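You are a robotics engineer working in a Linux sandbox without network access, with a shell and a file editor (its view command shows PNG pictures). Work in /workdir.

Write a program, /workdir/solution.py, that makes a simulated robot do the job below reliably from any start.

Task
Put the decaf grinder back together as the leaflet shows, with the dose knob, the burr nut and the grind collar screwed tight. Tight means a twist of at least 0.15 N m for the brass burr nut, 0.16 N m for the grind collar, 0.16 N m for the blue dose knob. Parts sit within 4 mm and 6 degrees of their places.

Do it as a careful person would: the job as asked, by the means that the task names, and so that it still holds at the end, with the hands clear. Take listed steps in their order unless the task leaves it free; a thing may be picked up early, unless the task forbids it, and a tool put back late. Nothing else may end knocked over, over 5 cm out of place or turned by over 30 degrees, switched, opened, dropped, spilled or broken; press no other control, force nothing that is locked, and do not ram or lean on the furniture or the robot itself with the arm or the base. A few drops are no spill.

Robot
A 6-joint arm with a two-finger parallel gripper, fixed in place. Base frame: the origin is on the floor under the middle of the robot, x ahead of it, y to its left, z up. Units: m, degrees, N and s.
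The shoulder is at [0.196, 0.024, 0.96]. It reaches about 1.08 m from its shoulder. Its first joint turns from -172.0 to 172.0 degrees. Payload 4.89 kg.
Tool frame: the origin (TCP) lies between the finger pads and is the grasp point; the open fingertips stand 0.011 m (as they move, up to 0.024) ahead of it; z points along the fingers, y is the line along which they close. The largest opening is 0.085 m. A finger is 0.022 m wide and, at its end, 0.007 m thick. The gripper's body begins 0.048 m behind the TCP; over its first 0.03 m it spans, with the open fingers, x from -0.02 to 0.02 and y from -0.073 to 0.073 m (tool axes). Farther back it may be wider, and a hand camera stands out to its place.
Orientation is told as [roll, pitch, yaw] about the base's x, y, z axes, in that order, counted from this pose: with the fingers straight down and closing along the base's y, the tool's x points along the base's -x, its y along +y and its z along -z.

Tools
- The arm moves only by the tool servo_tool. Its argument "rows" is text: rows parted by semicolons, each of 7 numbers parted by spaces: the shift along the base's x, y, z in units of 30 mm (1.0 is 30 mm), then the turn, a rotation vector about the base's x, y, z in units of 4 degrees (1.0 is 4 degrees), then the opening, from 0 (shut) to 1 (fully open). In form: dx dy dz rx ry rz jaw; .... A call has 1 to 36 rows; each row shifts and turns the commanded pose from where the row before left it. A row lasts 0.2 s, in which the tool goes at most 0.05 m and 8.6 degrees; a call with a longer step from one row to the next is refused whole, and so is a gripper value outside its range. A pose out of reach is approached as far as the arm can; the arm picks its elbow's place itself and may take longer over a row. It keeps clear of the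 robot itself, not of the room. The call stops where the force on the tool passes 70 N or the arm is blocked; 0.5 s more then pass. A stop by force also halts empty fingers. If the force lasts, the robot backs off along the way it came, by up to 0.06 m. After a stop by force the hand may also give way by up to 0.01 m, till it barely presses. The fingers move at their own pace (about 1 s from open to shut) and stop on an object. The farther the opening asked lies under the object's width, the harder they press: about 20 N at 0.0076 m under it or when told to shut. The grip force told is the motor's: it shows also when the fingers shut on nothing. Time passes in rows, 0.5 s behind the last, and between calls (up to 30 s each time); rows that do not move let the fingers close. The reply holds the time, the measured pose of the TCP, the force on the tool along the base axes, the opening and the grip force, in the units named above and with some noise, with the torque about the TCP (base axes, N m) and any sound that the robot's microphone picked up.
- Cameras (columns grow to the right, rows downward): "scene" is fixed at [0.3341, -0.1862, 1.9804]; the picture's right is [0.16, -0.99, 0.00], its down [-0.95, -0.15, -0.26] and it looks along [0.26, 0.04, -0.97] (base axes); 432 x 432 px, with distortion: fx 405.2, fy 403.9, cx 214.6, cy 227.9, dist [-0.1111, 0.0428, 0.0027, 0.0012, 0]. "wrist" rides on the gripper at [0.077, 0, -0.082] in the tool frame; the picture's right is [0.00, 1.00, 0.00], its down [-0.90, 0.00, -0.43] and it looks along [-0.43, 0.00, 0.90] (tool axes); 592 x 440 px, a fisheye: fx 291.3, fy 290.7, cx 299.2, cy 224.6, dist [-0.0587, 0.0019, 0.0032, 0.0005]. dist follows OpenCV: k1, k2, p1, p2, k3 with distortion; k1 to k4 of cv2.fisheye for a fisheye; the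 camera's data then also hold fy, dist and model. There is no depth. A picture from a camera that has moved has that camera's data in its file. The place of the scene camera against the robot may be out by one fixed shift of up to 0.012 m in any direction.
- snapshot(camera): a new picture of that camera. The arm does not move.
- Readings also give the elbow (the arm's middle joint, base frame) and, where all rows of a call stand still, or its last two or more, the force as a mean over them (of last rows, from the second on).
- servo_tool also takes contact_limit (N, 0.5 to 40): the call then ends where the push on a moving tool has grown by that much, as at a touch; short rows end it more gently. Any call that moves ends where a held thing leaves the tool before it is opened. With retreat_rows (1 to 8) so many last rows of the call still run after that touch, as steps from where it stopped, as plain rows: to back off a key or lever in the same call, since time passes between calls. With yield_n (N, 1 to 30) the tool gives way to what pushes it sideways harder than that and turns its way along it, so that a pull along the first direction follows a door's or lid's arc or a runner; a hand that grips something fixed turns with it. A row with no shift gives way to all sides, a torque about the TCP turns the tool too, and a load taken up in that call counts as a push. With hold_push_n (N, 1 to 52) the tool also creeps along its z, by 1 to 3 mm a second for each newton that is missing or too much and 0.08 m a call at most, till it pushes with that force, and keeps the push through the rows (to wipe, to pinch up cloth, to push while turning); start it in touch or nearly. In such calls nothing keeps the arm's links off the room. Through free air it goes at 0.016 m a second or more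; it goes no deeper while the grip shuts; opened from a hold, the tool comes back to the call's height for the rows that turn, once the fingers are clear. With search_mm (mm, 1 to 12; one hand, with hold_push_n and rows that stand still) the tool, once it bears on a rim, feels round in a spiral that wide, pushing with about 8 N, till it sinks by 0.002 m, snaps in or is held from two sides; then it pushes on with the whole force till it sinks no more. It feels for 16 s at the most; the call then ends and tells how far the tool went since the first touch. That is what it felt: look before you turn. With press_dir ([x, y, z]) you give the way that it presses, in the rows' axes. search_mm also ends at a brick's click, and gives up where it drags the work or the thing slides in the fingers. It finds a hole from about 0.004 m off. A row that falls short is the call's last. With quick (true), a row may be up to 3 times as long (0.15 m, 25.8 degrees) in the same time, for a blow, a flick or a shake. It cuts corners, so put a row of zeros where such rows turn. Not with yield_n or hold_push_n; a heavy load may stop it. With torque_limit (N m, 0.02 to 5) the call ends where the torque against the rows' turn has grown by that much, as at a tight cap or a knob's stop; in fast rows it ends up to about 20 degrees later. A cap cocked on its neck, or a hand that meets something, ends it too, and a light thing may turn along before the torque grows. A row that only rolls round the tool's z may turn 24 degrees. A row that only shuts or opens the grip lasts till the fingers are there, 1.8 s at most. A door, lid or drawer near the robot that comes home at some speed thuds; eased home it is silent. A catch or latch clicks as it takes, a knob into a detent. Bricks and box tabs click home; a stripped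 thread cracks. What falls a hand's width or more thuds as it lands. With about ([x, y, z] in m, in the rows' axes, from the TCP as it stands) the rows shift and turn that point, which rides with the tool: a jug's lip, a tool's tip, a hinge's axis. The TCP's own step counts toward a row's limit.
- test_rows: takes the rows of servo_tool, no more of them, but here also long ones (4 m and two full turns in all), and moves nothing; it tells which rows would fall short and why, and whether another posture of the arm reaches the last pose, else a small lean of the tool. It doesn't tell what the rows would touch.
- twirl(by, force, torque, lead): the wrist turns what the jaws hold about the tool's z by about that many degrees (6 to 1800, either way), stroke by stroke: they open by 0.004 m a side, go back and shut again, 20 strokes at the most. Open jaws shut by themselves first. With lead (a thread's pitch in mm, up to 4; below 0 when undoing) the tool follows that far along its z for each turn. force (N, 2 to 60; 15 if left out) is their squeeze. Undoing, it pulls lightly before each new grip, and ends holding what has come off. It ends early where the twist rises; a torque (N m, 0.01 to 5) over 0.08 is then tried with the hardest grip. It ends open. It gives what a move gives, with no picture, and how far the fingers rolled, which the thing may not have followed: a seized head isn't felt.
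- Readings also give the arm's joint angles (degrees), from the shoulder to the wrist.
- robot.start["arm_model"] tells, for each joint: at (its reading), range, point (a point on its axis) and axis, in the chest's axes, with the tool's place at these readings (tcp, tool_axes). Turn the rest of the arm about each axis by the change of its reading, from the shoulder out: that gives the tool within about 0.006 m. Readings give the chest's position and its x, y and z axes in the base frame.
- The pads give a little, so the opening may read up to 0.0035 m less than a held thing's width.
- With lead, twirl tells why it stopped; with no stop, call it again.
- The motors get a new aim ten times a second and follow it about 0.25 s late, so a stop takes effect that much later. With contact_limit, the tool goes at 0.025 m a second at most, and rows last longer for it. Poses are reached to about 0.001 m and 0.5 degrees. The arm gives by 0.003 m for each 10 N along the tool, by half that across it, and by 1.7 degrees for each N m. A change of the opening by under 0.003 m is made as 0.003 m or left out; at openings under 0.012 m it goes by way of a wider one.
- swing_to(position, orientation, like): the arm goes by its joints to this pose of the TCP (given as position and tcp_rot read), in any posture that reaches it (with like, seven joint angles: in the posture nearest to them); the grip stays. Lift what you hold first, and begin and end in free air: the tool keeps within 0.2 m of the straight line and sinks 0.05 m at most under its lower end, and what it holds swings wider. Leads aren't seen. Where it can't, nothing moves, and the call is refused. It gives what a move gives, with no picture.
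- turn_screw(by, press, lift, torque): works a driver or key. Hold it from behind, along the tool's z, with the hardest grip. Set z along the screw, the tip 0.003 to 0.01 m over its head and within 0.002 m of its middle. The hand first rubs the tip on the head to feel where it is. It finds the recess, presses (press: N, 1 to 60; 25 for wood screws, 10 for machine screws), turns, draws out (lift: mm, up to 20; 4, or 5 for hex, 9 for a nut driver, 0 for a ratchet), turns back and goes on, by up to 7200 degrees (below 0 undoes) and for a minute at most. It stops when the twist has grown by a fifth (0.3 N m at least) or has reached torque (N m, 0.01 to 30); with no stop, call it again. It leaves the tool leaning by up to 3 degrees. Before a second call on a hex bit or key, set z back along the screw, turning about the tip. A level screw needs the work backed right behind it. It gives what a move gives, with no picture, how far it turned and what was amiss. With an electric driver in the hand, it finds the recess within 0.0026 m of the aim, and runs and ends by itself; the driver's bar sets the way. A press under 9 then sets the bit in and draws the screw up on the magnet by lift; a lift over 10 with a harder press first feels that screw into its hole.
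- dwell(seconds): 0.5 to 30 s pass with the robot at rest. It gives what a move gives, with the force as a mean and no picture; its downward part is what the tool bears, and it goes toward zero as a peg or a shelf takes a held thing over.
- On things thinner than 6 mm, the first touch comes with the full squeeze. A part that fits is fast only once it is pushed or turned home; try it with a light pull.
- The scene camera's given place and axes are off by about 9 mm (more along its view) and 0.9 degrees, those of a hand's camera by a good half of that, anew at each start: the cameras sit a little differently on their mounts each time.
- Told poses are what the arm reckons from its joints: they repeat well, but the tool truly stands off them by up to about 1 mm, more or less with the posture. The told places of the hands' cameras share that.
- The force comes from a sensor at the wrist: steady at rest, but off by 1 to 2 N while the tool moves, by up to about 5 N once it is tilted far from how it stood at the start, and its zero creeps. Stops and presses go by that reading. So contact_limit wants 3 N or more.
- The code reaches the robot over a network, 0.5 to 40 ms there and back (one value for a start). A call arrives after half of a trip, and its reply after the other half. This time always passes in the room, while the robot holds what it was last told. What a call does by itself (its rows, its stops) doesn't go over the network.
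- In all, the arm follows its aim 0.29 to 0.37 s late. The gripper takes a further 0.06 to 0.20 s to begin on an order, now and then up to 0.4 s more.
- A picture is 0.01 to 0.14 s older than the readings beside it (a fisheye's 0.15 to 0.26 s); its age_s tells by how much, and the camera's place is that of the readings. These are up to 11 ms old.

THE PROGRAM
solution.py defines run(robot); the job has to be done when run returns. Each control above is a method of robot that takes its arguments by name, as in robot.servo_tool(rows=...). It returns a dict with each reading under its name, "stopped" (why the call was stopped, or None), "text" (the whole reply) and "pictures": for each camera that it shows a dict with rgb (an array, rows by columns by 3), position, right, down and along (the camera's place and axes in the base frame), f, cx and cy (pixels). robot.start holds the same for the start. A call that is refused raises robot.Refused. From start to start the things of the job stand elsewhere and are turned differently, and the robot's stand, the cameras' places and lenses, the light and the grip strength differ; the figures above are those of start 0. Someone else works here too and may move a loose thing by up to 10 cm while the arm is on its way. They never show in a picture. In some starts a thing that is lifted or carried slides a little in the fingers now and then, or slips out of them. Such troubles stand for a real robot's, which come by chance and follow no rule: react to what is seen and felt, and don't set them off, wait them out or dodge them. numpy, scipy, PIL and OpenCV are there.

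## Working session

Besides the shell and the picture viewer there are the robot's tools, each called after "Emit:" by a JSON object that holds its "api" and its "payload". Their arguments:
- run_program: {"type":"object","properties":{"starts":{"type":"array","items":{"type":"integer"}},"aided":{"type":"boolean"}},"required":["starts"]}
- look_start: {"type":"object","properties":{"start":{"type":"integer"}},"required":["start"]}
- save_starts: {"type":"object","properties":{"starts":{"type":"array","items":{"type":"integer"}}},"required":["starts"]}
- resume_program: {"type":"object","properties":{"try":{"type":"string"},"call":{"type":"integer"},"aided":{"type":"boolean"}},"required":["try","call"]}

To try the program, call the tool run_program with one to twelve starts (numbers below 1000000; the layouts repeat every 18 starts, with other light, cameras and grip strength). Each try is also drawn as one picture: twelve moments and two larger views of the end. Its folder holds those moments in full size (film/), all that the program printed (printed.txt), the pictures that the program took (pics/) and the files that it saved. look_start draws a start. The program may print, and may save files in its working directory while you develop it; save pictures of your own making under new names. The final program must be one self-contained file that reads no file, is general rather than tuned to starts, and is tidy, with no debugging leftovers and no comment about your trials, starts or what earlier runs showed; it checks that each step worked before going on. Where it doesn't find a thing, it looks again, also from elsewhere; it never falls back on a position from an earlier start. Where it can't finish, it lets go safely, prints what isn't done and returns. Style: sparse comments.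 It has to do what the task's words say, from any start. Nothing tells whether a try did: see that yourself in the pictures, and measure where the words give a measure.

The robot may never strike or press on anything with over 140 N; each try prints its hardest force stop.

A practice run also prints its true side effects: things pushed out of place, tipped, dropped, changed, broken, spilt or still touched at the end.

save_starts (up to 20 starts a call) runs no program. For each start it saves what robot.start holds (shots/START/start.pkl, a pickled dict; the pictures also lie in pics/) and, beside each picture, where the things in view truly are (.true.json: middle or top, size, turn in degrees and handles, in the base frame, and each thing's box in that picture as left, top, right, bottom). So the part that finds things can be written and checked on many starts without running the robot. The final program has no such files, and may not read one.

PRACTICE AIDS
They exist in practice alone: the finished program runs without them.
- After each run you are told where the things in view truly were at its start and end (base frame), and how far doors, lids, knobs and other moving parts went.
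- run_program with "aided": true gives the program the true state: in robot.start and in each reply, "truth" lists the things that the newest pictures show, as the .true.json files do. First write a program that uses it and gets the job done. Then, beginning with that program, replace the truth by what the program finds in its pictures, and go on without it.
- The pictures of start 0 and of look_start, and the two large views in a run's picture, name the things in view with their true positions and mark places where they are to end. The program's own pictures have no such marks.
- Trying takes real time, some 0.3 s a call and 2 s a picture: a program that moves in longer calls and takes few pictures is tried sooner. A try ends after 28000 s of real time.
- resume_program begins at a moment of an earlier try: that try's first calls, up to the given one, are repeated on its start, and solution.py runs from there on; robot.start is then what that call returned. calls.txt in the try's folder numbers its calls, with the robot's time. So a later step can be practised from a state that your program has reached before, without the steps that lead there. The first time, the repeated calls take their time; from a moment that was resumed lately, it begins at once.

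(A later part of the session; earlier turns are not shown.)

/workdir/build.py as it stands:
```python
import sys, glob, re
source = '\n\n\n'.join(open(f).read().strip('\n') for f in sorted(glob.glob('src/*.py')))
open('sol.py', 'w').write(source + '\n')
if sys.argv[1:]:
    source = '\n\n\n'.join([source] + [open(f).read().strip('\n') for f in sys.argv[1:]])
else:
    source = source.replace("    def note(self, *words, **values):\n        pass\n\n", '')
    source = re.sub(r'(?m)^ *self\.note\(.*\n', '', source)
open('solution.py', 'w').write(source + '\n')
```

```bash
cd /workdir && sed -n 1000,1500p solution.py
```

```text
TWIST_RANGE = 168


class Posture:
    """How the arm stands, elbow up, for a pose of the tool."""
    UPPER, FORE = 0.425, 0.392

    def __init__(self, tool):
        self.wrist, self.axis = tool.p - 0.242 * tool.axis, tool.axis
        out = (self.wrist - SHOULDER) * (1, 1, 0)
        self.bearing = heading(out) - math.degrees(math.asin(0.134 / max(norm(out), 0.134)))
        self.ahead, self.side = toward(self.bearing), toward(self.bearing + 90)
        back = unit(np.cross(self.side, tool.axis))
        self.knuckle = self.wrist + 0.1 * back
        self.span = math.hypot((self.knuckle - SHOULDER) @ self.ahead, self.knuckle[2] - SHOULDER[2])
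        self.twist = math.degrees(math.atan2(np.cross(tool.R[:, 0], back) @ tool.axis, back @ tool.R[:, 0]))
        self.in_reach = 0.15 < self.span < self.UPPER + self.FORE - 0.008
        self.sound = self.in_reach and abs(self.twist) < TWIST_RANGE and abs(self.side @ tool.axis) < 0.9

    def balls(self):
        """Centres and radii of balls that cover the forearm and the wrist."""
        end = self.knuckle - 0.127 * self.side
        cosine = (self.UPPER ** 2 + self.span ** 2 - self.FORE ** 2) / (2 * self.UPPER * self.span)
        rise = math.asin((end[2] - SHOULDER[2]) / self.span) + math.acos(np.clip(cosine, -1, 1))
        elbow = SHOULDER + self.UPPER * (math.cos(rise) * self.ahead + math.sin(rise) * UP)
        centres = [*np.linspace(elbow, end, 8), (end + self.knuckle) / 2, self.knuckle, self.wrist,
                   self.wrist + 0.06 * self.axis]
        return np.array(centres), np.array([48] * 7 + [60, 50, 62, 60, 46]) * MM


def within_reach(pose):
    """The pose, drawn toward the shoulder until the arm reaches it."""
    for _ in range(100):
        posture = Posture(pose)
        if posture.in_reach:
            break
        pose = pose.moved(posture.ahead * math.copysign(5 * MM, 0.5 - posture.span))
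    return pose


def split_turn(R):
    """A tool orientation as the rotation vector that tips it and the yaw before that."""
    tip = unit(np.cross(-UP, R[:, 2])) * math.radians(angle_between(-UP, R[:, 2]))
    return tip, heading((cv2.Rodrigues(-tip)[0] @ R @ FINGERS_DOWN)[:, 0])


def blend(a, b):
    """The degrees of turn from pose a to b within the wrist's range, and the tool's axes at any share of it."""
    tips, yaws = [], []
    for pose in (a, b):
        (tip, yaw), posture = split_turn(pose.R), Posture(pose)
        tips.append(tip)
        yaws.append(posture.bearing + posture.twist + wrap(yaw - posture.bearing - posture.twist))
    swing = math.degrees(norm(tips[1] - tips[0])) + abs(yaws[1] - yaws[0])
    return swing, lambda t: (cv2.Rodrigues(tips[0] + t * (tips[1] - tips[0]))[0]
                             @ tool_axes(yaws[0] + t * (yaws[1] - yaws[0])))


def between(a, b, step=0.048, turn=8.0):
    """Poses that lead straight from a to b."""
    swing, axes = blend(a, b)
    n = max(1, math.ceil(norm(b.p - a.p) / step), math.ceil(swing / turn))
    return [Pose(a.p + t * (b.p - a.p), axes(t)) for t in np.arange(1, n + 1) / n]


def backed(tool, distance):
    return tool.moved(-distance * tool.axis)


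def lifted(pose, height):
    return pose.moved(height * UP)


STILL = np.zeros(6)


def row(shift=(0, 0, 0), turn=(0, 0, 0)):
    return np.r_[np.asarray(shift) / 0.03, np.asarray(turn) / 4]


class Hand:
    """Moves the tool and takes its pictures."""

    def __init__(self, robot):
        self.robot, self.reading = robot, robot.start
        self.jaw, self.mount = 1.0, Pose()
        self.from_camera = told_camera(robot.start['pictures']['wrist']).inv() * self.pose

    @property
    def pose(self):
        R = Rotation.from_euler('xyz', self.reading['tcp_rot'], degrees=True).as_matrix()
        return Pose(self.reading['position'], R @ FINGERS_DOWN)

    @property
    def gap(self):
        return self.reading['finger_gap']

    @property
    def span(self):
        """The widest that the fingers stand or are about to."""
        return max(self.gap, self.jaw * FULL_GAP)

    def look(self):
        picture = self.robot.snapshot(camera='wrist')['pictures']['wrist']
        return View(picture, told_camera(picture) * self.from_camera, self.gap, self.mount)

    def send(self, rows, **options):
        """Runs the rows; returns why they stopped, if they did."""
        for i in range(0, len(rows), 36):
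            text = '; '.join(' '.join(f'{v:.5f}' for v in (*r, self.jaw)) for r in rows[i:i + 36])
            self.reading = self.robot.servo_tool(rows=text, **options)
            if self.reading['stopped']:
                break
        return self.reading['stopped']

    def move(self, *poses, step=0.048, rest=3):
        rows, last = [], self.pose
        for pose in poses:
            if rows and angle_between(rows[-1][:3], pose.p - last.p) > 60:
                rows.append(STILL)
            for now in between(last, pose, step):
                rows.append(row(now.p - last.p, Rotation.from_matrix(now.R @ last.R.T).as_rotvec(degrees=True)))
                last = now
        return self.send(rows + [STILL] * rest)

    def shift(self, by, step=0.02, rest=0, **options):
        n = max(1, math.ceil(norm(by) / step))
        return self.send([row(by / n)] * n + [STILL] * rest, **options)

    def settle(self, pose, point, tolerance=0.35 * MM):
        """Brings the tool to a pose despite the joints' friction; point, in the tool frame, matters most."""
        for _ in range(5):
            miss = pose(point) - self.pose(point)
            turn = Rotation.from_matrix(pose.R @ self.pose.R.T).magnitude()
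            there = norm(miss[:2]) < tolerance and abs(miss[2]) < 1.5 * MM and turn < math.radians(0.5)
            if there or norm(self.reading['ft_force'][:2]) > 8 or self.move(pose, step=0.01, rest=1):
                break

    def set_gap(self, gap):
        self.jaw = float(np.clip(gap / FULL_GAP, 0, 1))
        return self.send([STILL])

    def twirl(self, **options):
        """Turns what is between the fingers; returns how far they rolled and why they stopped, if they did."""
        self.reading = self.robot.twirl(**options)
        self.jaw = self.gap / FULL_GAP
        return self.reading.get('fingers rolled', 0.0), self.reading['stopped'] or ''


class Hold:
    """Where a part is gripped, in mm: a point between the pads, the height that the fingertips come down to, the width,
    and the radius of the wall for a pinch of the wall. A rough hold only serves to move a part elsewhere."""

    def __init__(self, anchor, tips, width, wall=0.0, rough=False):
        self.anchor, self.depth = vec(*anchor) * MM, (anchor[2] - tips) * MM
        self.width, self.wall, self.rough = width * MM, wall * MM, rough
        self.free = self.width + 8 * MM
        self.least = 0.4 * self.width if rough else max(self.width - 4 * MM, self.width / 2)
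        self.most = self.width + (7 if wall else 4) * MM


HOLDS = {
    'pan': Hold((-57, 0, 16), 9, 22),
    'star': Hold((0, 0, 20), 14.5, 22),
    'sweeper': Hold((0, 0, 10), 5, 22),
    'knob': Hold((0, 0, 7), 3, 25),
    'ring': Hold((0, 0, 52), 42, 3, wall=45.5),
    'doser lid': Hold((0, 0, 21), 13.5, 20),
    'burr': Hold((0, 0, 20), 14.5, 22),
    'nut': Hold((0, 0, 7), 3, 20),
    'spring': Hold((0, 0, 8), 4, 11),
    'carrier': Hold((0, 0, 44), 33, 41),
    'collar': Hold((0, 0, 50), 41.5, 54),
    'pin': Hold((0, 0, 37), 30, 14),
    'hopper': Hold((0, 0, 90), 80, 3, wall=53.3),
    'guard': Hold((0, 0, 50), 40, 12),
    'hopper lid': Hold((0, 0, 21), 13.5, 20),
}
# The heights on their axes about which parts that have fallen over can be gripped from any side.
ROUGH_HOLDS = {'sweeper': 8, 'knob': 6, 'nut': 6, 'spring': 8, 'pin': 34, 'hopper': 20, 'guard': 10}
PAD_HALF = 11 * MM
LEANS = (0, 15, -15, 22, 30, -30, 45, -45, -52, 60, -60)
OFFSETS = ((0, 0), (5, 0), (-5, 0), (0, 5), (8, 0), (-8, 0))


class Load(Thing):
    """A thing in the fingers; its pose is in the tool frame."""

    def __init__(self, name, pose, hold):
        super().__init__(kind_of(name), pose)
        self.name, self.hold = name, hold


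class Grip:
    """A way to take a thing: the tool's pose, the load that it makes, and how wide the fingers open for it."""

    def __init__(self, tool, load, opening, cost):
        self.tool, self.load, self.opening, self.cost = tool, load, opening, cost
        self.strain = None

    def resembles(self, other):
        cosines = abs((self.tool.R * other.tool.R).sum(0))
        return norm(self.tool.p - other.tool.p) < 20 * MM and cosines.min() > 0.93


def closing_lines(thing):
    """The thing's hold, with each direction along which the fingers may close on it and the pose to go by."""
    for twin in [thing] + [thing.reversed()] * (thing.kind in REVERSIBLE and thing.pose.tilt > 30):
        pose = twin.pose
        level = pose.R[:, 1] if thing.kind == 'pan' or pose.tilt < 1 else unit(np.cross(UP, pose.axis))
        for roll in range(0, 360, 180 if thing.kind == 'pan' else 15):
            across, y = (spin(pose.axis, angle) @ level for angle in (roll, wrap(roll, 180)))
            if thing.kind not in PERIODS:
                pose = Pose(pose.p, np.c_[np.cross(y, pose.axis), y, pose.axis])
            if abs(across[2]) < 0.6:
                yield HOLDS[thing.kind], across, pose


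def rough_lines(thing):
    """Like closing_lines, for holds as wide as a fallen thing is in each level direction."""
    if thing.kind in ROUGH_HOLDS and thing.pose.tilt > 20:
        height = ROUGH_HOLDS[thing.kind]
        around = thing.pose(thing.shape.skin) - thing.pose(height * MM * UP)
        for yaw in range(0, 360, 15):
            x, y, z = (around @ spin(UP, yaw)).T
            ends = y[(abs(x) < PAD_HALF) & (z < 20 * MM)]
            if abs(ends.min() + ends.max()) < 6 * MM and np.ptp(ends) < 65 * MM:
                yield Hold((0, 0, height), height - 4, np.ptp(ends) / MM, rough=True), toward(yaw + 90), thing.pose


def grips(name, thing, lines, leans=LEANS, offsets=OFFSETS):
    """The grips on a thing where it rests, along some closing lines."""
    floor, deeper = thing.bottom + 1.5 * MM, 6 * MM * (abs(thing.pose.tilt - 90) < 20)
    for (hold, across, pose), lean in itertools.product(lines, leans):
        down = unit(across * across[2] - UP)
        ahead, sign, tip = np.cross(down, across), math.copysign(1, lean), tip_reach(hold.width)
        R = spin(across, -lean) @ np.c_[-ahead, across, down]
        slant = 90 if hold.rough else angle_between(R[:, 2], -pose.axis)
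        cost = (abs(lean) + slant * (3 if hold.wall else 1)) / 8 + 15 * abs(across[2]) + 25 * hold.rough
        contact = np.linspace(-1, 1, 11)[:, None] * (hold.depth + 1 * MM) * pose.axis
        for side, (slide, rise) in itertools.product((-1, 1) if hold.wall else (0,), offsets):
            anchor = pose(hold.anchor) + side * hold.wall * across
            room = (anchor[2] - floor - abs(across[2]) * (hold.width / 2 + 14 * MM)) / -down[2]
            depth = min(hold.depth + deeper, room) - rise * MM
            corner = anchor + depth * down + ahead * (slide * MM - sign * PAD_HALF * math.cos(math.radians(2 * lean)))
            tool = Pose(corner - R @ vec(sign * PAD_HALF, 0, tip), R)
            x, _, z = ((anchor + contact - tool.p) @ R).T
            if depth > 1.5 * MM and np.mean((abs(x) < PAD_HALF) & (z < tip)) > 0.4:
                load = Load(name, tool.inv() * pose, hold)
                for play, extra in ((14, 0), (7, 4)):
                    yield Grip(tool, load, hold.width + play * MM, cost + extra + (abs(slide) + rise) * 0.8)


CELL = 0.01
GRID = np.stack(np.meshgrid(np.arange(-0.32, 0.42, CELL), np.arange(-0.62, 0.62, CELL)), -1)
# Where a thing may lie from the camera, ahead and aside for each unit of depth; each with a cost.
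SIGHTS = ((0.1, 0, 0), (0.47, 0, 1.2), (0.45, 0.45, 1), (0.45, -0.45, 1), (0, 0.6, 1.5), (0, -0.6, 1.5))


def cheapest_walk(cost, a, b):
    """The rows and columns of the cheapest walk over a grid from cell a to cell b."""
    cells = np.arange(cost.size).reshape(cost.shape)
    steps = ((cells[:-1], cells[1:], 1), (cells[:, :-1], cells[:, 1:], 1),
             (cells[:-1, :-1], cells[1:, 1:], 1.41), (cells[1:, :-1], cells[:-1, 1:], 1.41))
    i, j, length = np.hstack([[p.ravel(), q.ravel(), np.full(p.size, k)] for p, q, k in steps])
    i, j = i.astype(int), j.astype(int)
    graph = sparse.csr_matrix((length * (cost.flat[i] + cost.flat[j]), (i, j)), shape=(cost.size,) * 2)
    onward = dijkstra(graph, directed=False, indices=cells[b], return_predecessors=True)[1]
    walk = [cells[a]]
    while walk[-1] != cells[b]:
        walk.append(onward[walk[-1]])
    return np.unravel_index(walk, cost.shape)


def turning(a, b):
    """A cost for rolling the wrist from one posture to another."""
    return abs(b.twist - a.twist) / 60 + (b.twist / 120) ** 2 if b.sound else math.inf


class Planner:
    """Chooses grips and routes that keep the arm, the hand and its load clear of the things around."""

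    def __init__(self, scene):
        self.scene, self.fumbled = scene, []

    def gaps(self, tool, gap, skip=(), load=None):
        """The distance from each thing nearby, and from the table."""
        points, radii = hand_balls(round(gap / MM))
        centres, sizes = Posture(tool).balls()
        carried = np.zeros((0, 3)) if load is None else load.pose(thinned(load.shape.skin, 400))
        P = np.vstack([tool(points), centres, tool(carried)])
        r = np.r_[radii, sizes, np.zeros(len(carried))]
        return self.scene.distances(P, r, skip), (P[:, 2] - r).min() - self.scene.table

    def clear(self, poses, gap, load, margin, skip=()):
        """Whether the straight ways between the poses keep a margin from all things."""
        tools = poses[:1] + [tool for a, b in zip(poses, poses[1:]) for tool in between(a, b, step=0.02, turn=12)]
        return all(min(self.gaps(tool, gap, skip, load)[0].values(), default=1) > margin for tool in tools)

    def strain(self, tools, gaps, least, skip):
        """A cost for the tightness of some poses; infinite if one can't be taken."""
        worst = collections.defaultdict(lambda: 1.0)
        if not all(Posture(tool).sound for tool in tools):
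            return math.inf
        for tool, gap in zip(tools, gaps):
            distances, height = self.gaps(tool, gap, skip)
            for name, distance in distances.items():
                worst[name] = min(worst[name], distance)
            if height < 0.8 * MM or any(d < least for name, d in distances.items() if name != 'leaflet'):
                return math.inf
        leaflet = max(0.0, -worst.pop('leaflet', 0.0)) / MM
        return leaflet / 4 + sum(max(0.0, 12 - distance / MM) ** 2 for distance in worst.values()) / 15

    def picking(self, grip):
        """The cost of bringing the fingers around a thing and closing them."""
        load, width = grip.load, grip.load.hold.width
        for gap, back, least in ((grip.opening, 0, 0.8), (grip.opening, 0.02, 0.8), (load.hold.most, 0, 0)):
            points, radii = hand_balls(round(gap / MM))
            if (load.distance(points + (0, 0, tip_reach(width) - tip_reach(gap) - back)) - radii).min() < least * MM:
                return math.inf
        tools = [backed(grip.tool, d) for d in (0, 0, 0.02, 0.045)]
        tools += [within_reach(backed(grip.tool, 0.1)), within_reach(lifted(grip.tool, 0.03))]
        return self.strain(tools, [grip.opening, width] + [grip.opening] * 3 + [width], 2 * MM, [load.name])

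    def placing(self, tools, load):
        """The cost of taking the load through the tool poses, and of letting go at the last."""
        hold, leave = load.hold, [backed(tools[-1], d) for d in (0, 0.02, 0.05)]
        cost = self.strain(leave + tools[::-1], [hold.free] * 3 + [hold.width] * len(tools), 0.8 * MM, [load.name])
        if cost < math.inf and len(tools) > 2 and not self.clear(tools[:-1], hold.width, load, 2.5 * MM, [load.name]):
            return math.inf
        return cost

    def best_path(self, load, tool, paths, bound, known):
        """The cost and the path, out of some with their costs, that suit a load best; no path if none is under bound.

        known keeps the costs that were worked out before.
        """
        best, start, holder = (bound, None), Posture(tool), load.pose.inv()
        for cost, path in paths:
            end = path[-1] * holder
            if cost < best[0] and end.axis[2] < -0.3 and abs(end.R[2, 1]) < 0.6:
                cost += turning(start, Posture(end)) + angle_between(end.axis, -UP) / 9
                if cost < best[0]:
                    key = tuple(np.round(np.r_[load.hold.width, path[0].p, end.p, end.R.ravel() / 20] / MM))
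                    if key not in known:
                        known[key] = self.placing([pose * holder for pose in path], load)
                    if cost + known[key] < best[0]:
                        best = (cost + known[key], path)
        return best

    def ranked(self, options, start):
        """Those of some grips that the arm can take, the likeliest first."""
        options, posture = list(options), Posture(start)
        for grip in options:
            grip.cost += turning(posture, Posture(grip.tool)) + 15 * sum(map(grip.resembles, self.fumbled))
        return sorted((grip for grip in options if grip.cost < math.inf), key=lambda grip: grip.cost)

    def choose(self, options, paths):
        """The best of some grips, with the path to put the thing down by; or None."""
        best, tried, known = (math.inf, None), 0, {}
        for grip in options:
            if grip.cost >= best[0] or tried > 600:
                break
            if grip.strain is None:
                grip.strain = self.picking(grip)
            cost = grip.cost + grip.strain
            if cost < best[0]:
                tried += 20 if best[1] else 1
                extra, path = self.best_path(grip.load, grip.tool, paths, best[0] - cost, known)
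                if path:
                    best = (cost + extra, (grip, path))
        return best[1]

    def free_spots(self, name, thing):
        """A few spots on the table with room around them, not far from a thing."""
        ring = np.array([toward(a) for a in range(0, 360, 30)] + [vec(0, 0)]) * thing.shape.radius * 0.8 + 5 * MM * UP
        ranked, spots = [], []
        for p in self.scene.tabletop:
            x, y, _ = self.scene.frame.inv()(p)
            if 0.42 < norm((p - SHOULDER)[:2]) < 0.8 and x > -0.24 + thing.shape.radius and abs(y) < 0.5:
                distances = self.scene.distances(p + ring, np.zeros(len(ring)), [name], 0.12)
                room = min(min(distances.values(), default=1), 0.06)
                if room > 10 * MM:
                    ranked.append((norm(p - thing.centre) - 10 * room - 4 * distances.get('grinder', 0.12), p))
        for _, p in sorted(ranked, key=lambda pair: pair[0]):
            if len(spots) < 3 and all(norm(p - other) > 0.08 for other in spots):
                spots.append(p)
        return spots

    def awkwardness(self, name, thing):
        """How hard it would be to take a thing that was put down so, and to go on with it."""
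        if thing.kind != 'pan' and thing.pose.tilt < 1:
            return 0.0
        lines = [line for line in closing_lines(thing) if abs(line[1][2]) < 0.1]
        steep = [k for k in grips(name, thing, lines, (22, -30, -52), OFFSETS[:3]) if k.load.pose.axis[2] < -0.75]
        options = self.ranked(steep, Pose(thing.centre, tool_axes(heading(thing.centre - SHOULDER))))
        return next(filter(math.isfinite, (grip.cost + self.picking(grip) for grip in options)), math.inf)

    def detours(self, name, thing):
        """Lists of paths to free spots where a part can be taken anew: upright, or else on its side."""
        spots = self.free_spots(name, thing)
        for tilt in [0] * (thing.kind != 'pin') + list(TILTS.get(thing.kind, ())):
            rest = resting(thing.shape, spin((0, 1, 0), tilt))
            for spot in spots:
                goals = [Pose(spot, spin(UP, yaw)) * rest for yaw in range(0, 360, 15)]
                costs = [self.awkwardness(name, Thing(thing.kind, goal)) for goal in goals]
                yield [(cost + drop, [lifted(goal, 0.025), lifted(goal, drop * MM)])
                       for drop in (0, 3, 6) for cost, goal in zip(costs, goals)]

    def plan_fitting(self, name, paths, start, square):
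        """A grip on a thing with one of the paths, or None; a square grip lies along the thing's axis."""
        thing = self.scene.things[name]
        if (thing.pose.tilt if square else thing.askew) > 3:
            return None
        ways = ((0,), OFFSETS[:1]) if square else (LEANS, OFFSETS)
        return self.choose(self.ranked(grips(name, thing, closing_lines(thing), *ways), start), paths)

    def plan_detour(self, name, start):
        """A grip on a thing with a path to a free spot, or None."""
        thing = self.scene.things[name]
        options = self.ranked(grips(name, thing, [*closing_lines(thing), *rough_lines(thing)]), start)
        return next(filter(None, (self.choose(options, paths) for paths in self.detours(name, thing))), None)

    def vantages(self, thing, gap, count):
        """Poses, clear of everything, from which the camera sees a thing well and from different sides."""
        low = 0.075 if thing.kind == 'spring' else 0.15
        above = vec(*thing.centre[:2], max(self.scene.table + low, thing.corners[:, 2].max() + low * 2 / 3))
        bearing, ways, chosen = Posture(Pose(above, FINGERS_DOWN)).bearing, [], []
        for rise, turn, (ahead, aside, cost) in itertools.product(np.arange(0, 0.3, 0.04), range(-90, 91, 45), SIGHTS):
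            R, depth = tool_axes(bearing + turn), above[2] + rise - LENS[2] - thing.centre[2]
            tool = within_reach(Pose(above + R @ vec(depth * ahead - LENS[0], depth * aside) + rise * UP, R))
            ways.append((cost + rise / 0.04 + abs(turn) / 50, tool))

        @functools.cache
        def hindrance(tool):
            return 8 * self.scene.hidden(thing, tool(LENS)) if self.clear([tool], gap, None, 20 * MM) else math.inf

        for _ in range(count):
            best = (math.inf, None)
            for cost, tool in sorted(ways, key=lambda way: way[0]):
                angles = [angle_between(tool(LENS) - thing.centre, k(LENS) - thing.centre) for k in chosen]
                cost += sum(max(0.0, 28 - angle) / 5 for angle in angles)
                if cost < best[0] and cost + hindrance(tool) < best[0]:
                    best = (cost + hindrance(tool), tool)
            if best[1] is None:
                raise Trouble(f'the {thing.kind} cannot be looked at')
            chosen.append(best[1])
        return chosen[::-1]

    def way_out(self, tool, gap, load):
        """The nearest pose, back along the fingers or to one side, from which the hand can rise straight up."""
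        poses = [backed(tool, back) for back in (0, 0.03, 0.06, 0.1)]
        if load:
            poses += [lifted(tool, 0.01).moved(d * toward(a)) for d in (0.04, 0.08, 0.12) for a in range(0, 360, 30)]
        for margin, pose in itertools.product((1.5 * MM, -3 * MM), map(within_reach, poses)):
            way = [lifted(tool, 4 * MM)] * bool(load) + [lifted(pose, 4 * MM), within_reach(lifted(pose, 0.15))]
            if self.clear(way, gap, load, margin, ['leaflet', *SUPPORTS]):
                return pose
        return tool

    def route(self, start, goal, gap, load):
        """Waypoints from the start to the goal."""
        if not load and self.clear([start, goal], gap, load, 8 * MM):
            return [goal]
        a, b = self.way_out(start, gap, load), self.way_out(goal, gap, load)
        hanging = max(k.p[2] - self.gaps(k, gap, load=load)[1] for k in (a, b))
        ways = [(7 * MM, self.low_way(a, b, gap, load))] if load else []
        ways += [(18 * MM, [within_reach(lifted(k, max(0.0, z - k.p[2]))) for k in (a, b)])
                 for z in hanging + np.arange(0.12, 0.5, 0.02)]
        for margin, way in ways:
            if self.clear(way, gap, load, margin, ['wall']) and self.clear(way, gap, load, 1 * MM):
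                poses = [start, a, *way, b, goal]
                return [k for last, k in zip(poses, poses[1:-1]) if norm(k.p - last.p) > 2 * MM] + [goal]
        raise Trouble('there is no clear way for the hand')

    def headroom(self, tools, gap, load):
        """For each cell of the grid, how high the load's centre has to be for the hand and the load to pass."""
        relief = np.zeros(GRID.shape[:2], np.float32)
        for thing in self.scene.things.values():
            for solid in thing.shape.solids if thing.kind != 'wall' else ():
                P = self.scene.frame.inv()(thing.pose(solid.hull))
                cells = cv2.convexHull(np.int32(np.round((P[:, :2] - GRID[0, 0]) / CELL)))
                relief = np.maximum(relief, cv2.fillConvexPoly(0 * relief, cells, float(P[:, 2].max())))
        points, radii = hand_balls(round(gap / MM))
        balls = []
        for tool in tools:
            wrist, sizes = (k[-3:] for k in Posture(tool).balls())
            P = np.vstack([tool(points), wrist, tool(load.corners)]) - tool(load.centre)
            r = np.r_[radii, sizes, np.zeros(len(load.corners))]
            balls.append([np.hypot(P[:, 0], P[:, 1]) + r, r - P[:, 2]])
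        reach, depth = np.hstack(balls)
        needs = [cv2.dilate(relief, cv2.getStructuringElement(cv2.MORPH_ELLIPSE, (2 * k + 7,) * 2))
                 + depth[reach >= k * CELL].max() for k in range(int(reach.max() / CELL) + 1)]
        return np.max(needs, axis=0) + 14 * MM

    def low_way(self, a, b, gap, load):
        """Waypoints that keep a load as near the bare table as the things on it allow, so that it cannot fall far."""
        frame, axes = self.scene.frame, blend(a, b)[1]
        need = self.headroom([a] + between(a, b, step=1, turn=25), gap, load)
        ends = [frame.inv()(tool(load.centre)) for tool in (a, b)]
        brink = ramp(np.minimum(GRID - TABLE[:, 0], TABLE[:, 1] - GRID).min(2), 0.12, 0.0)
```

```bash
cd /workdir && sed -n 1500,2041p solution.py
```

```text
        brink = ramp(np.minimum(GRID - TABLE[:, 0], TABLE[:, 1] - GRID).min(2), 0.12, 0.0)
        cost = (1 + (need - need.min()) / 0.015) * (1 + 12 * brink)
        cells = [np.unravel_index(np.linalg.norm(GRID - p[:2], axis=2).argmin(), need.shape) for p in ends]
        walk = cheapest_walk(cost, *cells)
        P = np.c_[GRID[walk], ndimage.grey_closing(ndimage.maximum_filter1d(need[walk], 5), 9)]
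        share = np.cumsum(1 / cost[walk]) / np.sum(1 / cost[walk])
        stops = [(vec(*p[:2], max(p[2], P[k, 2])), t) for p, k, t in zip(ends, (0, -1), (0, 1))]
        stops[1:1] = zip(P[2:-2:2], share[2:-2:2])
        return [within_reach(Pose(frame(p) - axes(t) @ load.centre, axes(t))) for p, t in stops]


TABLE_GUESS = 0.74
CARRY_STEP = 0.024
OVERVIEW = np.array([(-0.17, 0.13), (-0.17, 0.38), (0.05, 0.38), (0.05, 0.13),
                     (0.05, -0.13), (0.05, -0.38), (-0.17, -0.38), (-0.17, -0.13)])
SHIFTS = ((0, 0), (-0.04, 0.04))


def plainly_seen(thing):
    if thing.kind == 'spring':
        return thing.score > (0.66 if thing.perched else 0.76)
    return thing.score > (0.38 if thing.perched else 0.3)


class Seeker:
    """Takes the hand around and finds things with its camera."""

    def __init__(self, robot):
        self.hand = Hand(robot)
        self.scene = self.planner = self.load = None
        self.grip_gap, self.last_seen = 0.0, {}

    def look(self):
        view = self.hand.look()
        view.find_white(self.scene.tabletop)
        return view

    @property
    def gripping(self):
        return bool(self.load) and self.hand.gap > self.grip_gap - 2.5 * MM

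    def check_grip(self):
        if self.load and not self.gripping:
            raise Trouble('it slipped out of the fingers')

    def travel(self, goal):
        route = self.planner.route(self.hand.pose, goal, self.hand.span, self.load)
        stopped = self.hand.move(*route, step=CARRY_STEP if self.load else 0.048)
        self.check_grip()
        if stopped or norm(self.hand.pose.p - goal.p) > 8 * MM:
            raise Trouble('the hand did not get where it was sent')

    def look_from(self, pose):
        self.travel(pose)
        return self.look()

    def register(self):
        """Finds the grinder, and with it the camera's error on its mount; returns the pictures taken."""
        for y, yaw in ((-0.12, 0), (-0.4, -30), (0.15, 10), (-0.25, 20)):
            self.hand.move(Pose((0.62, y, 1.2), tool_axes(yaw)))
            views = [self.hand.look()]
            grinder = find_grinder(views[0], TABLE_GUESS)
            if grinder is None:
                continue
            for x, z, turn, lean in ((-60, 300, 90, 0), (-60, 300, 0, 0), (-60, 300, -90, 0), (-130, 260, 0, 20)):
                self.hand.move(within_reach(grinder * Pose(vec(x, 0, z) * MM, tool_axes(turn, lean))))
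                views.append(self.hand.look())
            grinder, mount, share = calibrate(views, grinder)
            if share > 0.5:
                self.hand.mount, self.scene = mount, Scene(grinder)
                self.planner = Planner(self.scene)
                for view in views:
                    view.camera = view.told * mount
                    view.find_white(self.scene.tabletop)
                return views[1:]
        raise GiveUp('the grinder was not found')

    def views_over(self, spots, height):
        """Pictures from above some spots, given in the grinder's frame."""
        views, gap = [], self.hand.span
        for x, y in spots:
            poses = (self.scene.frame * Pose((x, y, z), tool_axes(0)) for z in np.arange(height, 0.5, 0.04))
            pose = next((k for k in map(within_reach, poses) if self.planner.clear([k], gap, None, 20 * MM)), None)
            if pose:
                views.append(self.look_from(pose))
        return views

    def views_around(self, p):
        return self.views_over(self.scene.frame.inv()(p)[:2] + [(-0.03, -0.09), (0.11, 0), (-0.03, 0.09)], 0.22)

    def views_of(self, thing, count):
        return [self.look_from(pose) for pose in self.planner.vantages(thing, self.hand.span, count)]

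    def survey(self, names):
        views = self.register()
        for shift in SHIFTS:
            if any(name not in self.scene.things for name in names):
                views += self.views_over(OVERVIEW + shift, 0.28)
                self.scene.find(names, views)

    def sight(self, name, views):
        """The thing as some pictures show it near its known pose; its score is no better than the newest allows."""
        thing = self.scene.things[name]
        for view in views:
            self.scene.unmask(view, name)
        found = self.scene.examine(thing, views if thing.perched or thing.kind == 'spring' else views[-1:], TRUST)
        newest = self.scene.rate(found, views[-1])
        found.pose, found.score = found.like(thing.pose), min(found.score, 1.5 * newest)
        return found

    def candidates(self, name, everywhere):
        """Likely finds for a thing: where it was, around there, all over the table, and where it was disbelieved."""
        scene, views = self.scene, []
        doubted = [thing for thing in scene.phantoms if thing.kind == kind_of(name)]
        if name in scene.things:
            self.last_seen[name] = scene.things[name].centre
            yield scene.things.pop(name)
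        near = self.last_seen.get(name, self.hand.pose.p)
        for shift in (None, *SHIFTS) if everywhere else (None,):
            views += self.views_over(OVERVIEW + shift, 0.28) if shift else self.views_around(near)
            for _ in range(3):
                thing = scene.find_lost(name, views, TABLE if shift else scene.patch_around(near))
                if thing is None:
                    break
                thing.perched = True
                yield thing
                scene.phantoms.append(thing)
            if shift == SHIFTS[0]:
                yield from sorted(doubted, key=lambda thing: -thing.score)[:1]

    def locate(self, name, everywhere=True):
        """Looks closely at the places where a thing may be, until one shows it; returns those pictures, or None.

        If no place on the whole table shows it plainly, the best of them will do.
        """
        things, faint = self.scene.things, []
        for thing in self.candidates(name, everywhere):
            things[name] = thing
            views = self.views_of(thing, 3 if thing.perched or thing.kind == 'spring' else 1)
            things[name] = self.sight(name, views)
            if plainly_seen(things[name]):
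                return views
            faint.append(things.pop(name))
        self.scene.phantoms.clear()
        best = max(faint, key=lambda thing: thing.score, default=None)
        if everywhere and best and best.score > (0.4 if best.kind == 'spring' else 0.2):
            things[name] = best
            return self.views_of(best, 1)
        return None

    def has_strayed(self, name, view):
        """Whether a picture shows the place of a thing without it."""
        thing = self.scene.things[name]
        self.scene.unmask(view, name)
        if view.shows(thinned(thing.corners, 100)).mean() < 0.7 or unit(view.camera.p - thing.centre)[2] < 0.7:
            return False
        score = self.scene.examine(thing, [view], TRUST).score
        return score < 0.2

    def inspect(self, name):
        """Finds a thing, and those of its neighbours that have been moved; returns close pictures of it."""
        things = self.scene.things
        views = self.locate(name)
        if views is None:
            raise GiveUp(f'the {name} was not found')
        strays = [other for other in self.scene.neighbours(name, 0.18) if self.has_strayed(other, views[-1])]
        for other in strays:
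            old = things[other]
            self.locate(other, everywhere=False)
            things.setdefault(other, old)
        return views


class Worker(Seeker):
    """Picks loose things up and sets them down."""

    @property
    def held(self):
        """Where the load is."""
        return self.hand.pose * self.load.pose

    def holding_at(self, pose):
        """The tool's pose that puts the load at a pose."""
        return pose * self.load.pose.inv()

    def approach(self, grip, views):
        """Brings the open fingers over a thing and takes a last look; returns the tool's pose for the grip."""
        hand, name, hold = self.hand, grip.load.name, grip.load.hold
        thing = self.scene.things[name]
        thing.pose = planned = grip.tool * grip.load.pose
        rise = thing.corners[:, 2].max() + 18 * MM - grip.tool(vec(0, 0, tip_reach(hold.width)))[2]
        distance = rise / -grip.tool.axis[2]
        hand.jaw = grip.opening / FULL_GAP
        found = self.sight(name, [*views, self.look_from(within_reach(backed(grip.tool, distance)))])
        if found.score < 0.4 * thing.score:
            self.planner.fumbled.append(grip)
            raise Trouble('it is not where it was')
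        self.scene.things[name] = found
        if norm(found.pose(hold.anchor) - planned(hold.anchor)) > 6 * MM or found.pose.axis @ planned.axis < 0.96:
            found.perched = True
            raise Trouble('it does not lie as it did')
        tool = found.pose * grip.load.pose.inv()
        hand.settle(backed(tool, distance), vec(0, 0, 0.02), tolerance=0.7 * MM)
        return tool

    def pick(self, grip, views):
        hand, name, hold = self.hand, grip.load.name, grip.load.hold
        tool = self.approach(grip, views)
        if hand.shift(tool.axis * ((tool.p - hand.pose.p) @ tool.axis), step=5 * MM, rest=1, contact_limit=5):
            if norm(hand.pose.p - tool.p) > 4 * MM:
                self.fumble(grip, 'the fingers met something on their way')
            hand.shift(-1 * MM * tool.axis)
        hand.set_gap(0)
        if not hold.least < hand.gap < hold.most:
            hand.set_gap(max(grip.opening, hand.gap + 10 * MM))
            self.fumble(grip, 'the fingers missed it')
        view = self.look()
        self.scene.unmask(view, name)
        thing, across = self.scene.things.pop(name), tool.R[:, 1]
        pose = thing.pose.moved(across * ((view.tool.p - tool.p) @ across))
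        if thing.kind != 'spring':
            pose = refine(thing.shape, pose, [view], (4, 3, 2, 1.5))
        self.load, self.grip_gap = Load(name, view.tool.inv() * pose, hold), hand.gap

    def fumble(self, grip, why):
        """Notes a failed grip; after a few in one place, the thing is not believed to be there."""
        self.planner.fumbled.append(grip)
        if sum(norm(other.tool.p - grip.tool.p) < 0.03 for other in self.planner.fumbled) % 3 == 0:
            self.disbelieve(grip.load.name)
        raise Trouble(why)

    def disbelieve(self, name):
        self.scene.phantoms.append(self.scene.things.pop(name))
        self.last_seen[name] = self.scene.phantoms[-1].centre

    def check_load(self):
        """Looks whether the load has slid in the fingers."""
        load = self.load
        if load.kind != 'spring':
            view = self.look()
            pivot = view.tool(vec(0, 0, tip_reach(self.grip_gap) - 7 * MM))
            pose = sag(load.shape, view.tool * load.pose, view, pivot, view.tool.R[:, 1], load.kind in PERIODS)
            load.pose = view.tool.inv() * pose

    def align(self, pose, tolerance):
        self.check_grip()
        self.hand.settle(self.holding_at(pose), self.load.pose.p, tolerance)
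        self.check_grip()

    def lower(self, goal):
        """Lowers the load until it touches, at most to a little under a pose."""
        self.hand.shift((goal.p[2] - self.held.p[2] - 5 * MM) * UP, step=5 * MM, contact_limit=4)
        self.check_grip()

    def set_down(self, path):
        self.travel(self.holding_at(path[0]))
        self.check_load()
        self.align(path[0], 1 * MM)
        self.lower(path[-1])
        self.release(lifted(path[-1], self.scene.table - Thing(self.load.kind, path[-1]).bottom), loose=True)

    def put_aside(self):
        """Sets the load down on a free spot."""
        for paths in self.planner.detours(self.load.name, Thing(self.load.kind, self.held)):
            path = self.planner.best_path(self.load, self.hand.pose, paths, math.inf, {})[1]
            if path:
                return self.set_down(path)
        raise GiveUp(f'there is no room to put the {self.load.name} down')

    def move_aside(self, name, views):
        """Takes a thing to a free spot; false if it cannot be gripped."""
        choice = self.planner.plan_detour(name, self.hand.pose)
        if choice:
            self.pick(choice[0], views)
            self.set_down(choice[1])
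        return bool(choice)

    def release(self, pose, loose):
        load, self.load = self.load, None
        self.scene.things[load.name] = Thing(load.kind, pose, loose)
        self.withdraw(load.hold.free)

    def withdraw(self, gap):
        self.hand.set_gap(gap)
        self.hand.move(within_reach(backed(self.hand.pose, 0.05)), step=0.02)


class Step:
    """A step of the leaflet, in mm: the part, its seat and yaw in the grinder's frame, how far above the seat it meets
    its guide, how far above it may be let go, the part that it is centred on, and the turns and pitch of its thread."""

    def __init__(self, name, seat, entry, yaw=0.0, slack=3.0, on=None, turns=0, pitch=0.0):
        self.name, self.kind, self.on = name, kind_of(name), on
        self.seat, self.entry, self.yaw, self.slack = vec(*seat) * MM, entry * MM, yaw, slack * MM
        self.turns, self.pitch, self.thread = turns, pitch, turns * pitch * MM


STEPS = [
    Step('pan', (-119, 0, 18), 4, slack=5),
    Step('star', (-120, 0, 95), 52, yaw=90),
    Step('sweeper', (-120, 0, 121), 26),
    Step('knob', (-120, 0, 137), 10, turns=6, pitch=1.25),
    Step('ring', (-120, 0, 95), 56),
    Step('doser lid', (-120, 0, 151.3), 5, on='ring'),
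    Step('burr', (0, 0, 170.3), 37),
    Step('nut', (0, 0, 196), 11, turns=6, pitch=1.25),
    *[Step(f'spring {k + 1}', (*post[:2] / MM, 187.5), 23, slack=9) for k, post in enumerate(POSTS)],
    Step('carrier', (0, 0, 183.5), 27),
    Step('collar', (0, 0, 178), 60, turns=3, pitch=2.2),
    Step('pin', (0, -69, 150), 22),
    Step('hopper', (0, 0, 224), 13),
    Step('guard', (0, 0, 253), 72, on='hopper'),
    Step('hopper lid', (0, 0, 318.5), 5, on='hopper'),
]
HOVER = 14 * MM
TWISTS = (0.24, 0.24, 0.24, 0.22, 0.2, 0.2, 0.19, 0.18, 0.17)
ATTEMPTS = 10


class Job(Worker):
    """Works through the leaflet."""

    def seat(self, step, yaw=0.0):
        seat = self.scene.frame * Pose(step.seat, spin(UP, step.yaw + yaw))
        return Pose((*self.scene.things[step.on].pose.p[:2], seat.p[2]), seat.R) if step.on else seat

    def paths(self, step):
        """The ways, each with its cost, by which a part may come to its seat."""
        if step.kind == 'pan':
            short = self.seat(step) * Pose((-3.5 * MM, 0, 0))
            over = lifted(short, 12 * MM)
            entries = [(abs(a) / 30, over * Pose(toward(a + 180) * 0.109)) for a in range(-90, 91, 30)]
            return [(cost, [lifted(entry, 0.02), entry, over, short]) for cost, entry in entries]
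        seats = [self.seat(step, yaw) for yaw in range(0, 360, PERIODS.get(step.kind, 15))]
        return [(drop / 2, [lifted(seat, step.entry + HOVER), lifted(seat, drop * MM + step.thread)])
                for seat in seats for drop in ((0, 4, 8) if step.kind == 'spring' else (0,))]

    def over_seat(self, step, pose):
        offset = pose.p - self.seat(step).p
        return norm(offset[:2]) < (60 if step.kind == 'pan' else 15) * MM and offset[2] > -8 * MM

    def fetch(self, step):
        """Takes up a part so that it can go to its seat, and returns the path there.

        If need be, the part or a neighbour in the way is first taken to a roomier spot.
        """
        name, moved = step.name, []
        for _ in range(6):
            views = self.inspect(name)
            choice = self.planner.plan_fitting(name, self.paths(step), self.hand.pose, square=bool(step.turns))
            if choice:
                self.pick(choice[0], views)
                return choice[1]
            if not self.move_aside(name, views):
                others = (other for other in self.scene.neighbours(name, 0.07) if other not in moved)
                moved.append(next((other for other in others if self.move_aside(other, self.inspect(other))), None))
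                if moved[-1] is None:
                    break
        self.disbelieve(name)
        raise Trouble('it cannot be gripped where it seems to be')

    def caught(self, step):
        """Whether the load is held by its thread against a light pull."""
        return bool(step.turns and self.hand.shift(16 * MM * UP, step=2 * MM, contact_limit=11) and self.gripping)

    def insert(self, step, path):
        """Takes the load along its path and down onto its seat or thread; feels for the way in if it stands proud."""
        hand, goal = self.hand, path[-1]
        if not self.over_seat(step, self.held):
            self.travel(self.holding_at(path[0]))
            self.check_load()
            hand.move(*map(self.holding_at, path[1:-1] or path[:1]), step=0.02, rest=1)
        elif self.caught(step):
            return
        for reach in (4, 7):
            self.align(path[-2], (0.6 if self.load.shape.radius > 0.05 else 0.35) * MM)
            self.lower(goal)
            if self.held.p[2] - goal.p[2] > (1.5 if step.turns else 2.5) * MM:
                hand.send([STILL] * 2, hold_push_n=8, search_mm=reach, press_dir=[0, 0, -1])
                self.check_grip()
            miss = self.held.p - goal.p
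            if miss[2] < step.slack and norm(miss[:2]) < 5 * MM or self.caught(step):
                return
            hand.shift((path[-2].p[2] - self.held.p[2]) * UP, step=0.01, rest=3)
            self.check_grip()
            self.check_load()
        hand.move(*map(self.holding_at, path[-2::-1]), step=0.02)
        raise Trouble('it does not go down on its seat')

    def slide_home(self, step):
        """Slides the load forward until it meets its stop."""
        seat = self.seat(step)
        for _ in range(3):
            short = (seat.p - self.held.p) @ seat.R[:, 0]
            met = self.hand.shift((short + 6 * MM) * seat.R[:, 0], step=1.5 * MM, contact_limit=4)
            self.check_grip()
            if not met:
                break
            if norm((seat.p - self.held.p)[:2]) < 4 * MM:
                return self.hand.shift(-1 * MM * seat.R[:, 0], rest=2)
        raise Trouble('it does not meet its stop')

    def reach_down(self, height):
        """Lowers the opened fingers to their hold on a load that stands at a height, if they are too high for it."""
        hand, hold = self.hand, self.load.hold
        excess = hand.pose.p[2] - tip_reach(hold.width) - (height + hold.anchor[2] - hold.depth)
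        if excess > 2.5 * MM:
            hand.set_gap(max(hold.free, hand.gap))
            hand.shift((1 * MM - excess) * UP, step=2 * MM, rest=2, contact_limit=5)

    def screw(self, step):
        """Screws the load down until the twist rises, asking for less, though still enough, while the fingers slip.

        A part that binds too soon is undone.
        """
        hand, due, turned, binds = self.hand, step.turns * 360, 0.0, 0
        hand.send([STILL] * 3, hold_push_n=4)
        self.check_grip()
        for torque in TWISTS:
            ahead = max(due - turned, 0)
            self.reach_down(self.seat(step).p[2] + step.thread * ahead / due)
            rolled, why = hand.twirl(by=min(ahead + 400, 1800), force=20 if ahead > 720 else 40, torque=torque,
                                     lead=step.pitch if ahead else 0.1)
            turned += abs(rolled)
            if hand.gap < self.load.hold.least:
                self.release(self.held, loose=True)
                self.disbelieve(step.name)
                raise Trouble('it fell off its thread')
            if 'rose to the torque' in why:
                if turned > due - 400:
                    return
                binds += 1
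                if binds == 3:
                    break
        if turned < due - 400:
            hand.twirl(by=-min(turned + 540, 1800), force=40, lead=-step.pitch)
        hand.set_gap(0)
        if self.caught(step):
            self.release(self.seat(step), loose=False)
            raise GiveUp(f'the {step.name} is on its thread but not surely tight')
        raise Trouble('it does not take on its thread')

    def at_home(self, step, seat, pose):
        turn = wrap(pose.yaw - seat.yaw, PERIODS.get(step.kind, 1))
        middle = SHAPES[step.kind].middle
        return norm(pose(middle) - seat(middle)) < step.slack and abs(turn) < 4.5

    def seen_at(self, step, seat, views):
        """The part's pose if some pictures show it at about its seat."""
        shape = SHAPES[step.kind]
        for view in views:
            self.scene.unmask(view, step.name, Thing(step.kind, seat))
        if step.kind == 'spring':
            score = match_outline(shape, [seat], views, reach=3 * MM)[0]
            return seat if score > (0.62 if len(views) == 1 else 0.45) else None
        pose = refine(shape, seat, views)
        score, seated = (likeness(shape, k, views, TRUST) for k in (pose, seat))
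        if max(score, seated) < 0.27:
            return None
        return pose if self.at_home(step, seat, pose) or score > 1.15 * seated else seat

    def confirm(self, step, seat):
        """Looks whether a part that was felt to be home has stayed there."""
        things, name = self.scene.things, step.name
        placed, pose = things[name], self.seen_at(step, seat, [self.look()])
        if not (pose and self.at_home(step, seat, pose)):
            pose = self.seen_at(step, seat, self.views_of(placed, 3))
        if pose is None:
            self.last_seen[name] = things.pop(name).centre
            if self.locate(name, everywhere=False) and not self.at_home(step, seat, things[name].pose):
                raise Trouble('it has not stayed on its seat')
            things[name] = placed
        elif self.at_home(step, seat, pose):
            placed.pose = pose
        elif not step.turns:
            things[name] = Thing(step.kind, pose, perched=True)
            raise Trouble('it sits off its place')

    def recover(self, step):
        """Frees the hand after trouble."""
        if self.gripping:
            self.put_aside()
        elif self.load:
            self.note_loss(step)
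        else:
            self.withdraw(self.hand.span)

    def note_loss(self, step):
        lost, load, self.load = self.held, self.load, None
        self.last_seen[load.name] = lost.p
        if load.name == step.name and self.over_seat(step, lost):
            below = Pose((*lost.p[:2], self.seat(step).p[2] + step.thread), spin(UP, lost.yaw))
            self.scene.things[step.name] = Thing(step.kind, below, perched=True)
        self.withdraw(load.hold.free)
        if load.name != step.name:
            self.inspect(load.name)

    def fit(self, step):
        """Does a step, starting it anew where it goes wrong."""
        self.planner.fumbled.clear()
        for attempt in range(ATTEMPTS):
            try:
                if attempt:
                    self.recover(step)
                path = self.fetch(step)
                self.insert(step, path)
                if step.turns:
                    self.screw(step)
                elif step.kind == 'pan':
                    self.slide_home(step)
                seat = Pose(self.seat(step).p, path[-1].R)
                self.release(seat, loose=False)
                return self.confirm(step, seat)
            except (Trouble, self.hand.robot.Refused) as trouble:
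                print(f'{step.name}: {trouble}')
        raise GiveUp(f'the {step.name} could not be fitted')

    def stand_clear(self):
        """Puts down what the hand still holds and takes the hand away from the grinder."""
        with contextlib.suppress(Trouble, GiveUp):
            if self.gripping:
                self.put_aside()
        if self.gripping:
            self.hand.shift(-0.3 * UP, step=5 * MM, contact_limit=4)
            self.release(self.held, loose=True)
        self.load = None
        with contextlib.suppress(Trouble):
            self.travel(within_reach(self.scene.frame * Pose((-0.2, -0.15, 0.42), tool_axes(0))))


def run(robot):
    job, left = Job(robot), list(STEPS)
    try:
        job.survey([*SUPPORTS, *(step.name for step in STEPS)])
        while left:
            job.fit(left[0])
            left.pop(0)
        print('The grinder is assembled.')
    except (GiveUp, Trouble, robot.Refused) as reason:
        print(f'Stopped: {reason}. Not done: {", ".join(step.name for step in left)}.')
    if job.scene:
        job.stand_clear()
```

```bash
cd /workdir && (time timeout 550 python3 tmp/mock.py 0.1 0 2>&1 | tail -15); python3 build.py && grep -n "note\|truth\|pickle\|open(" solution.py | head -20; python3 -m pyflakes solution.py 2>&1 | head; rm -rf tmp/src_run021; cp -r src tmp/src_run021; md5sum solution.py
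df -h /workdir | tail -1; free -m
```

```text
   mock slip spring 2 90
spring 2: it slipped out of the fingers
The grinder is assembled.
runs/010_start0 cpu 20 sim 849 pics 104 picks 18 {} ('spring 2', 90, [-76.0, 84.0, 6.0], {'grinder': 1, 'pan': 32})
1983:            self.note_loss(step)
1987:    def note_loss(self, step):
python3.13: No module named pyflakes
fa3475b0c3b12f4d211831f70535383d  solution.py
/dev/vda        252G  2.3G   79G   3% /
               total        used        free      shared  buff/cache   available
Mem:            3984         356        3451          13         403        3628
Swap:              0           0           0
real	0m19.925s
user	0m19.842s
sys	0m0.285s
```

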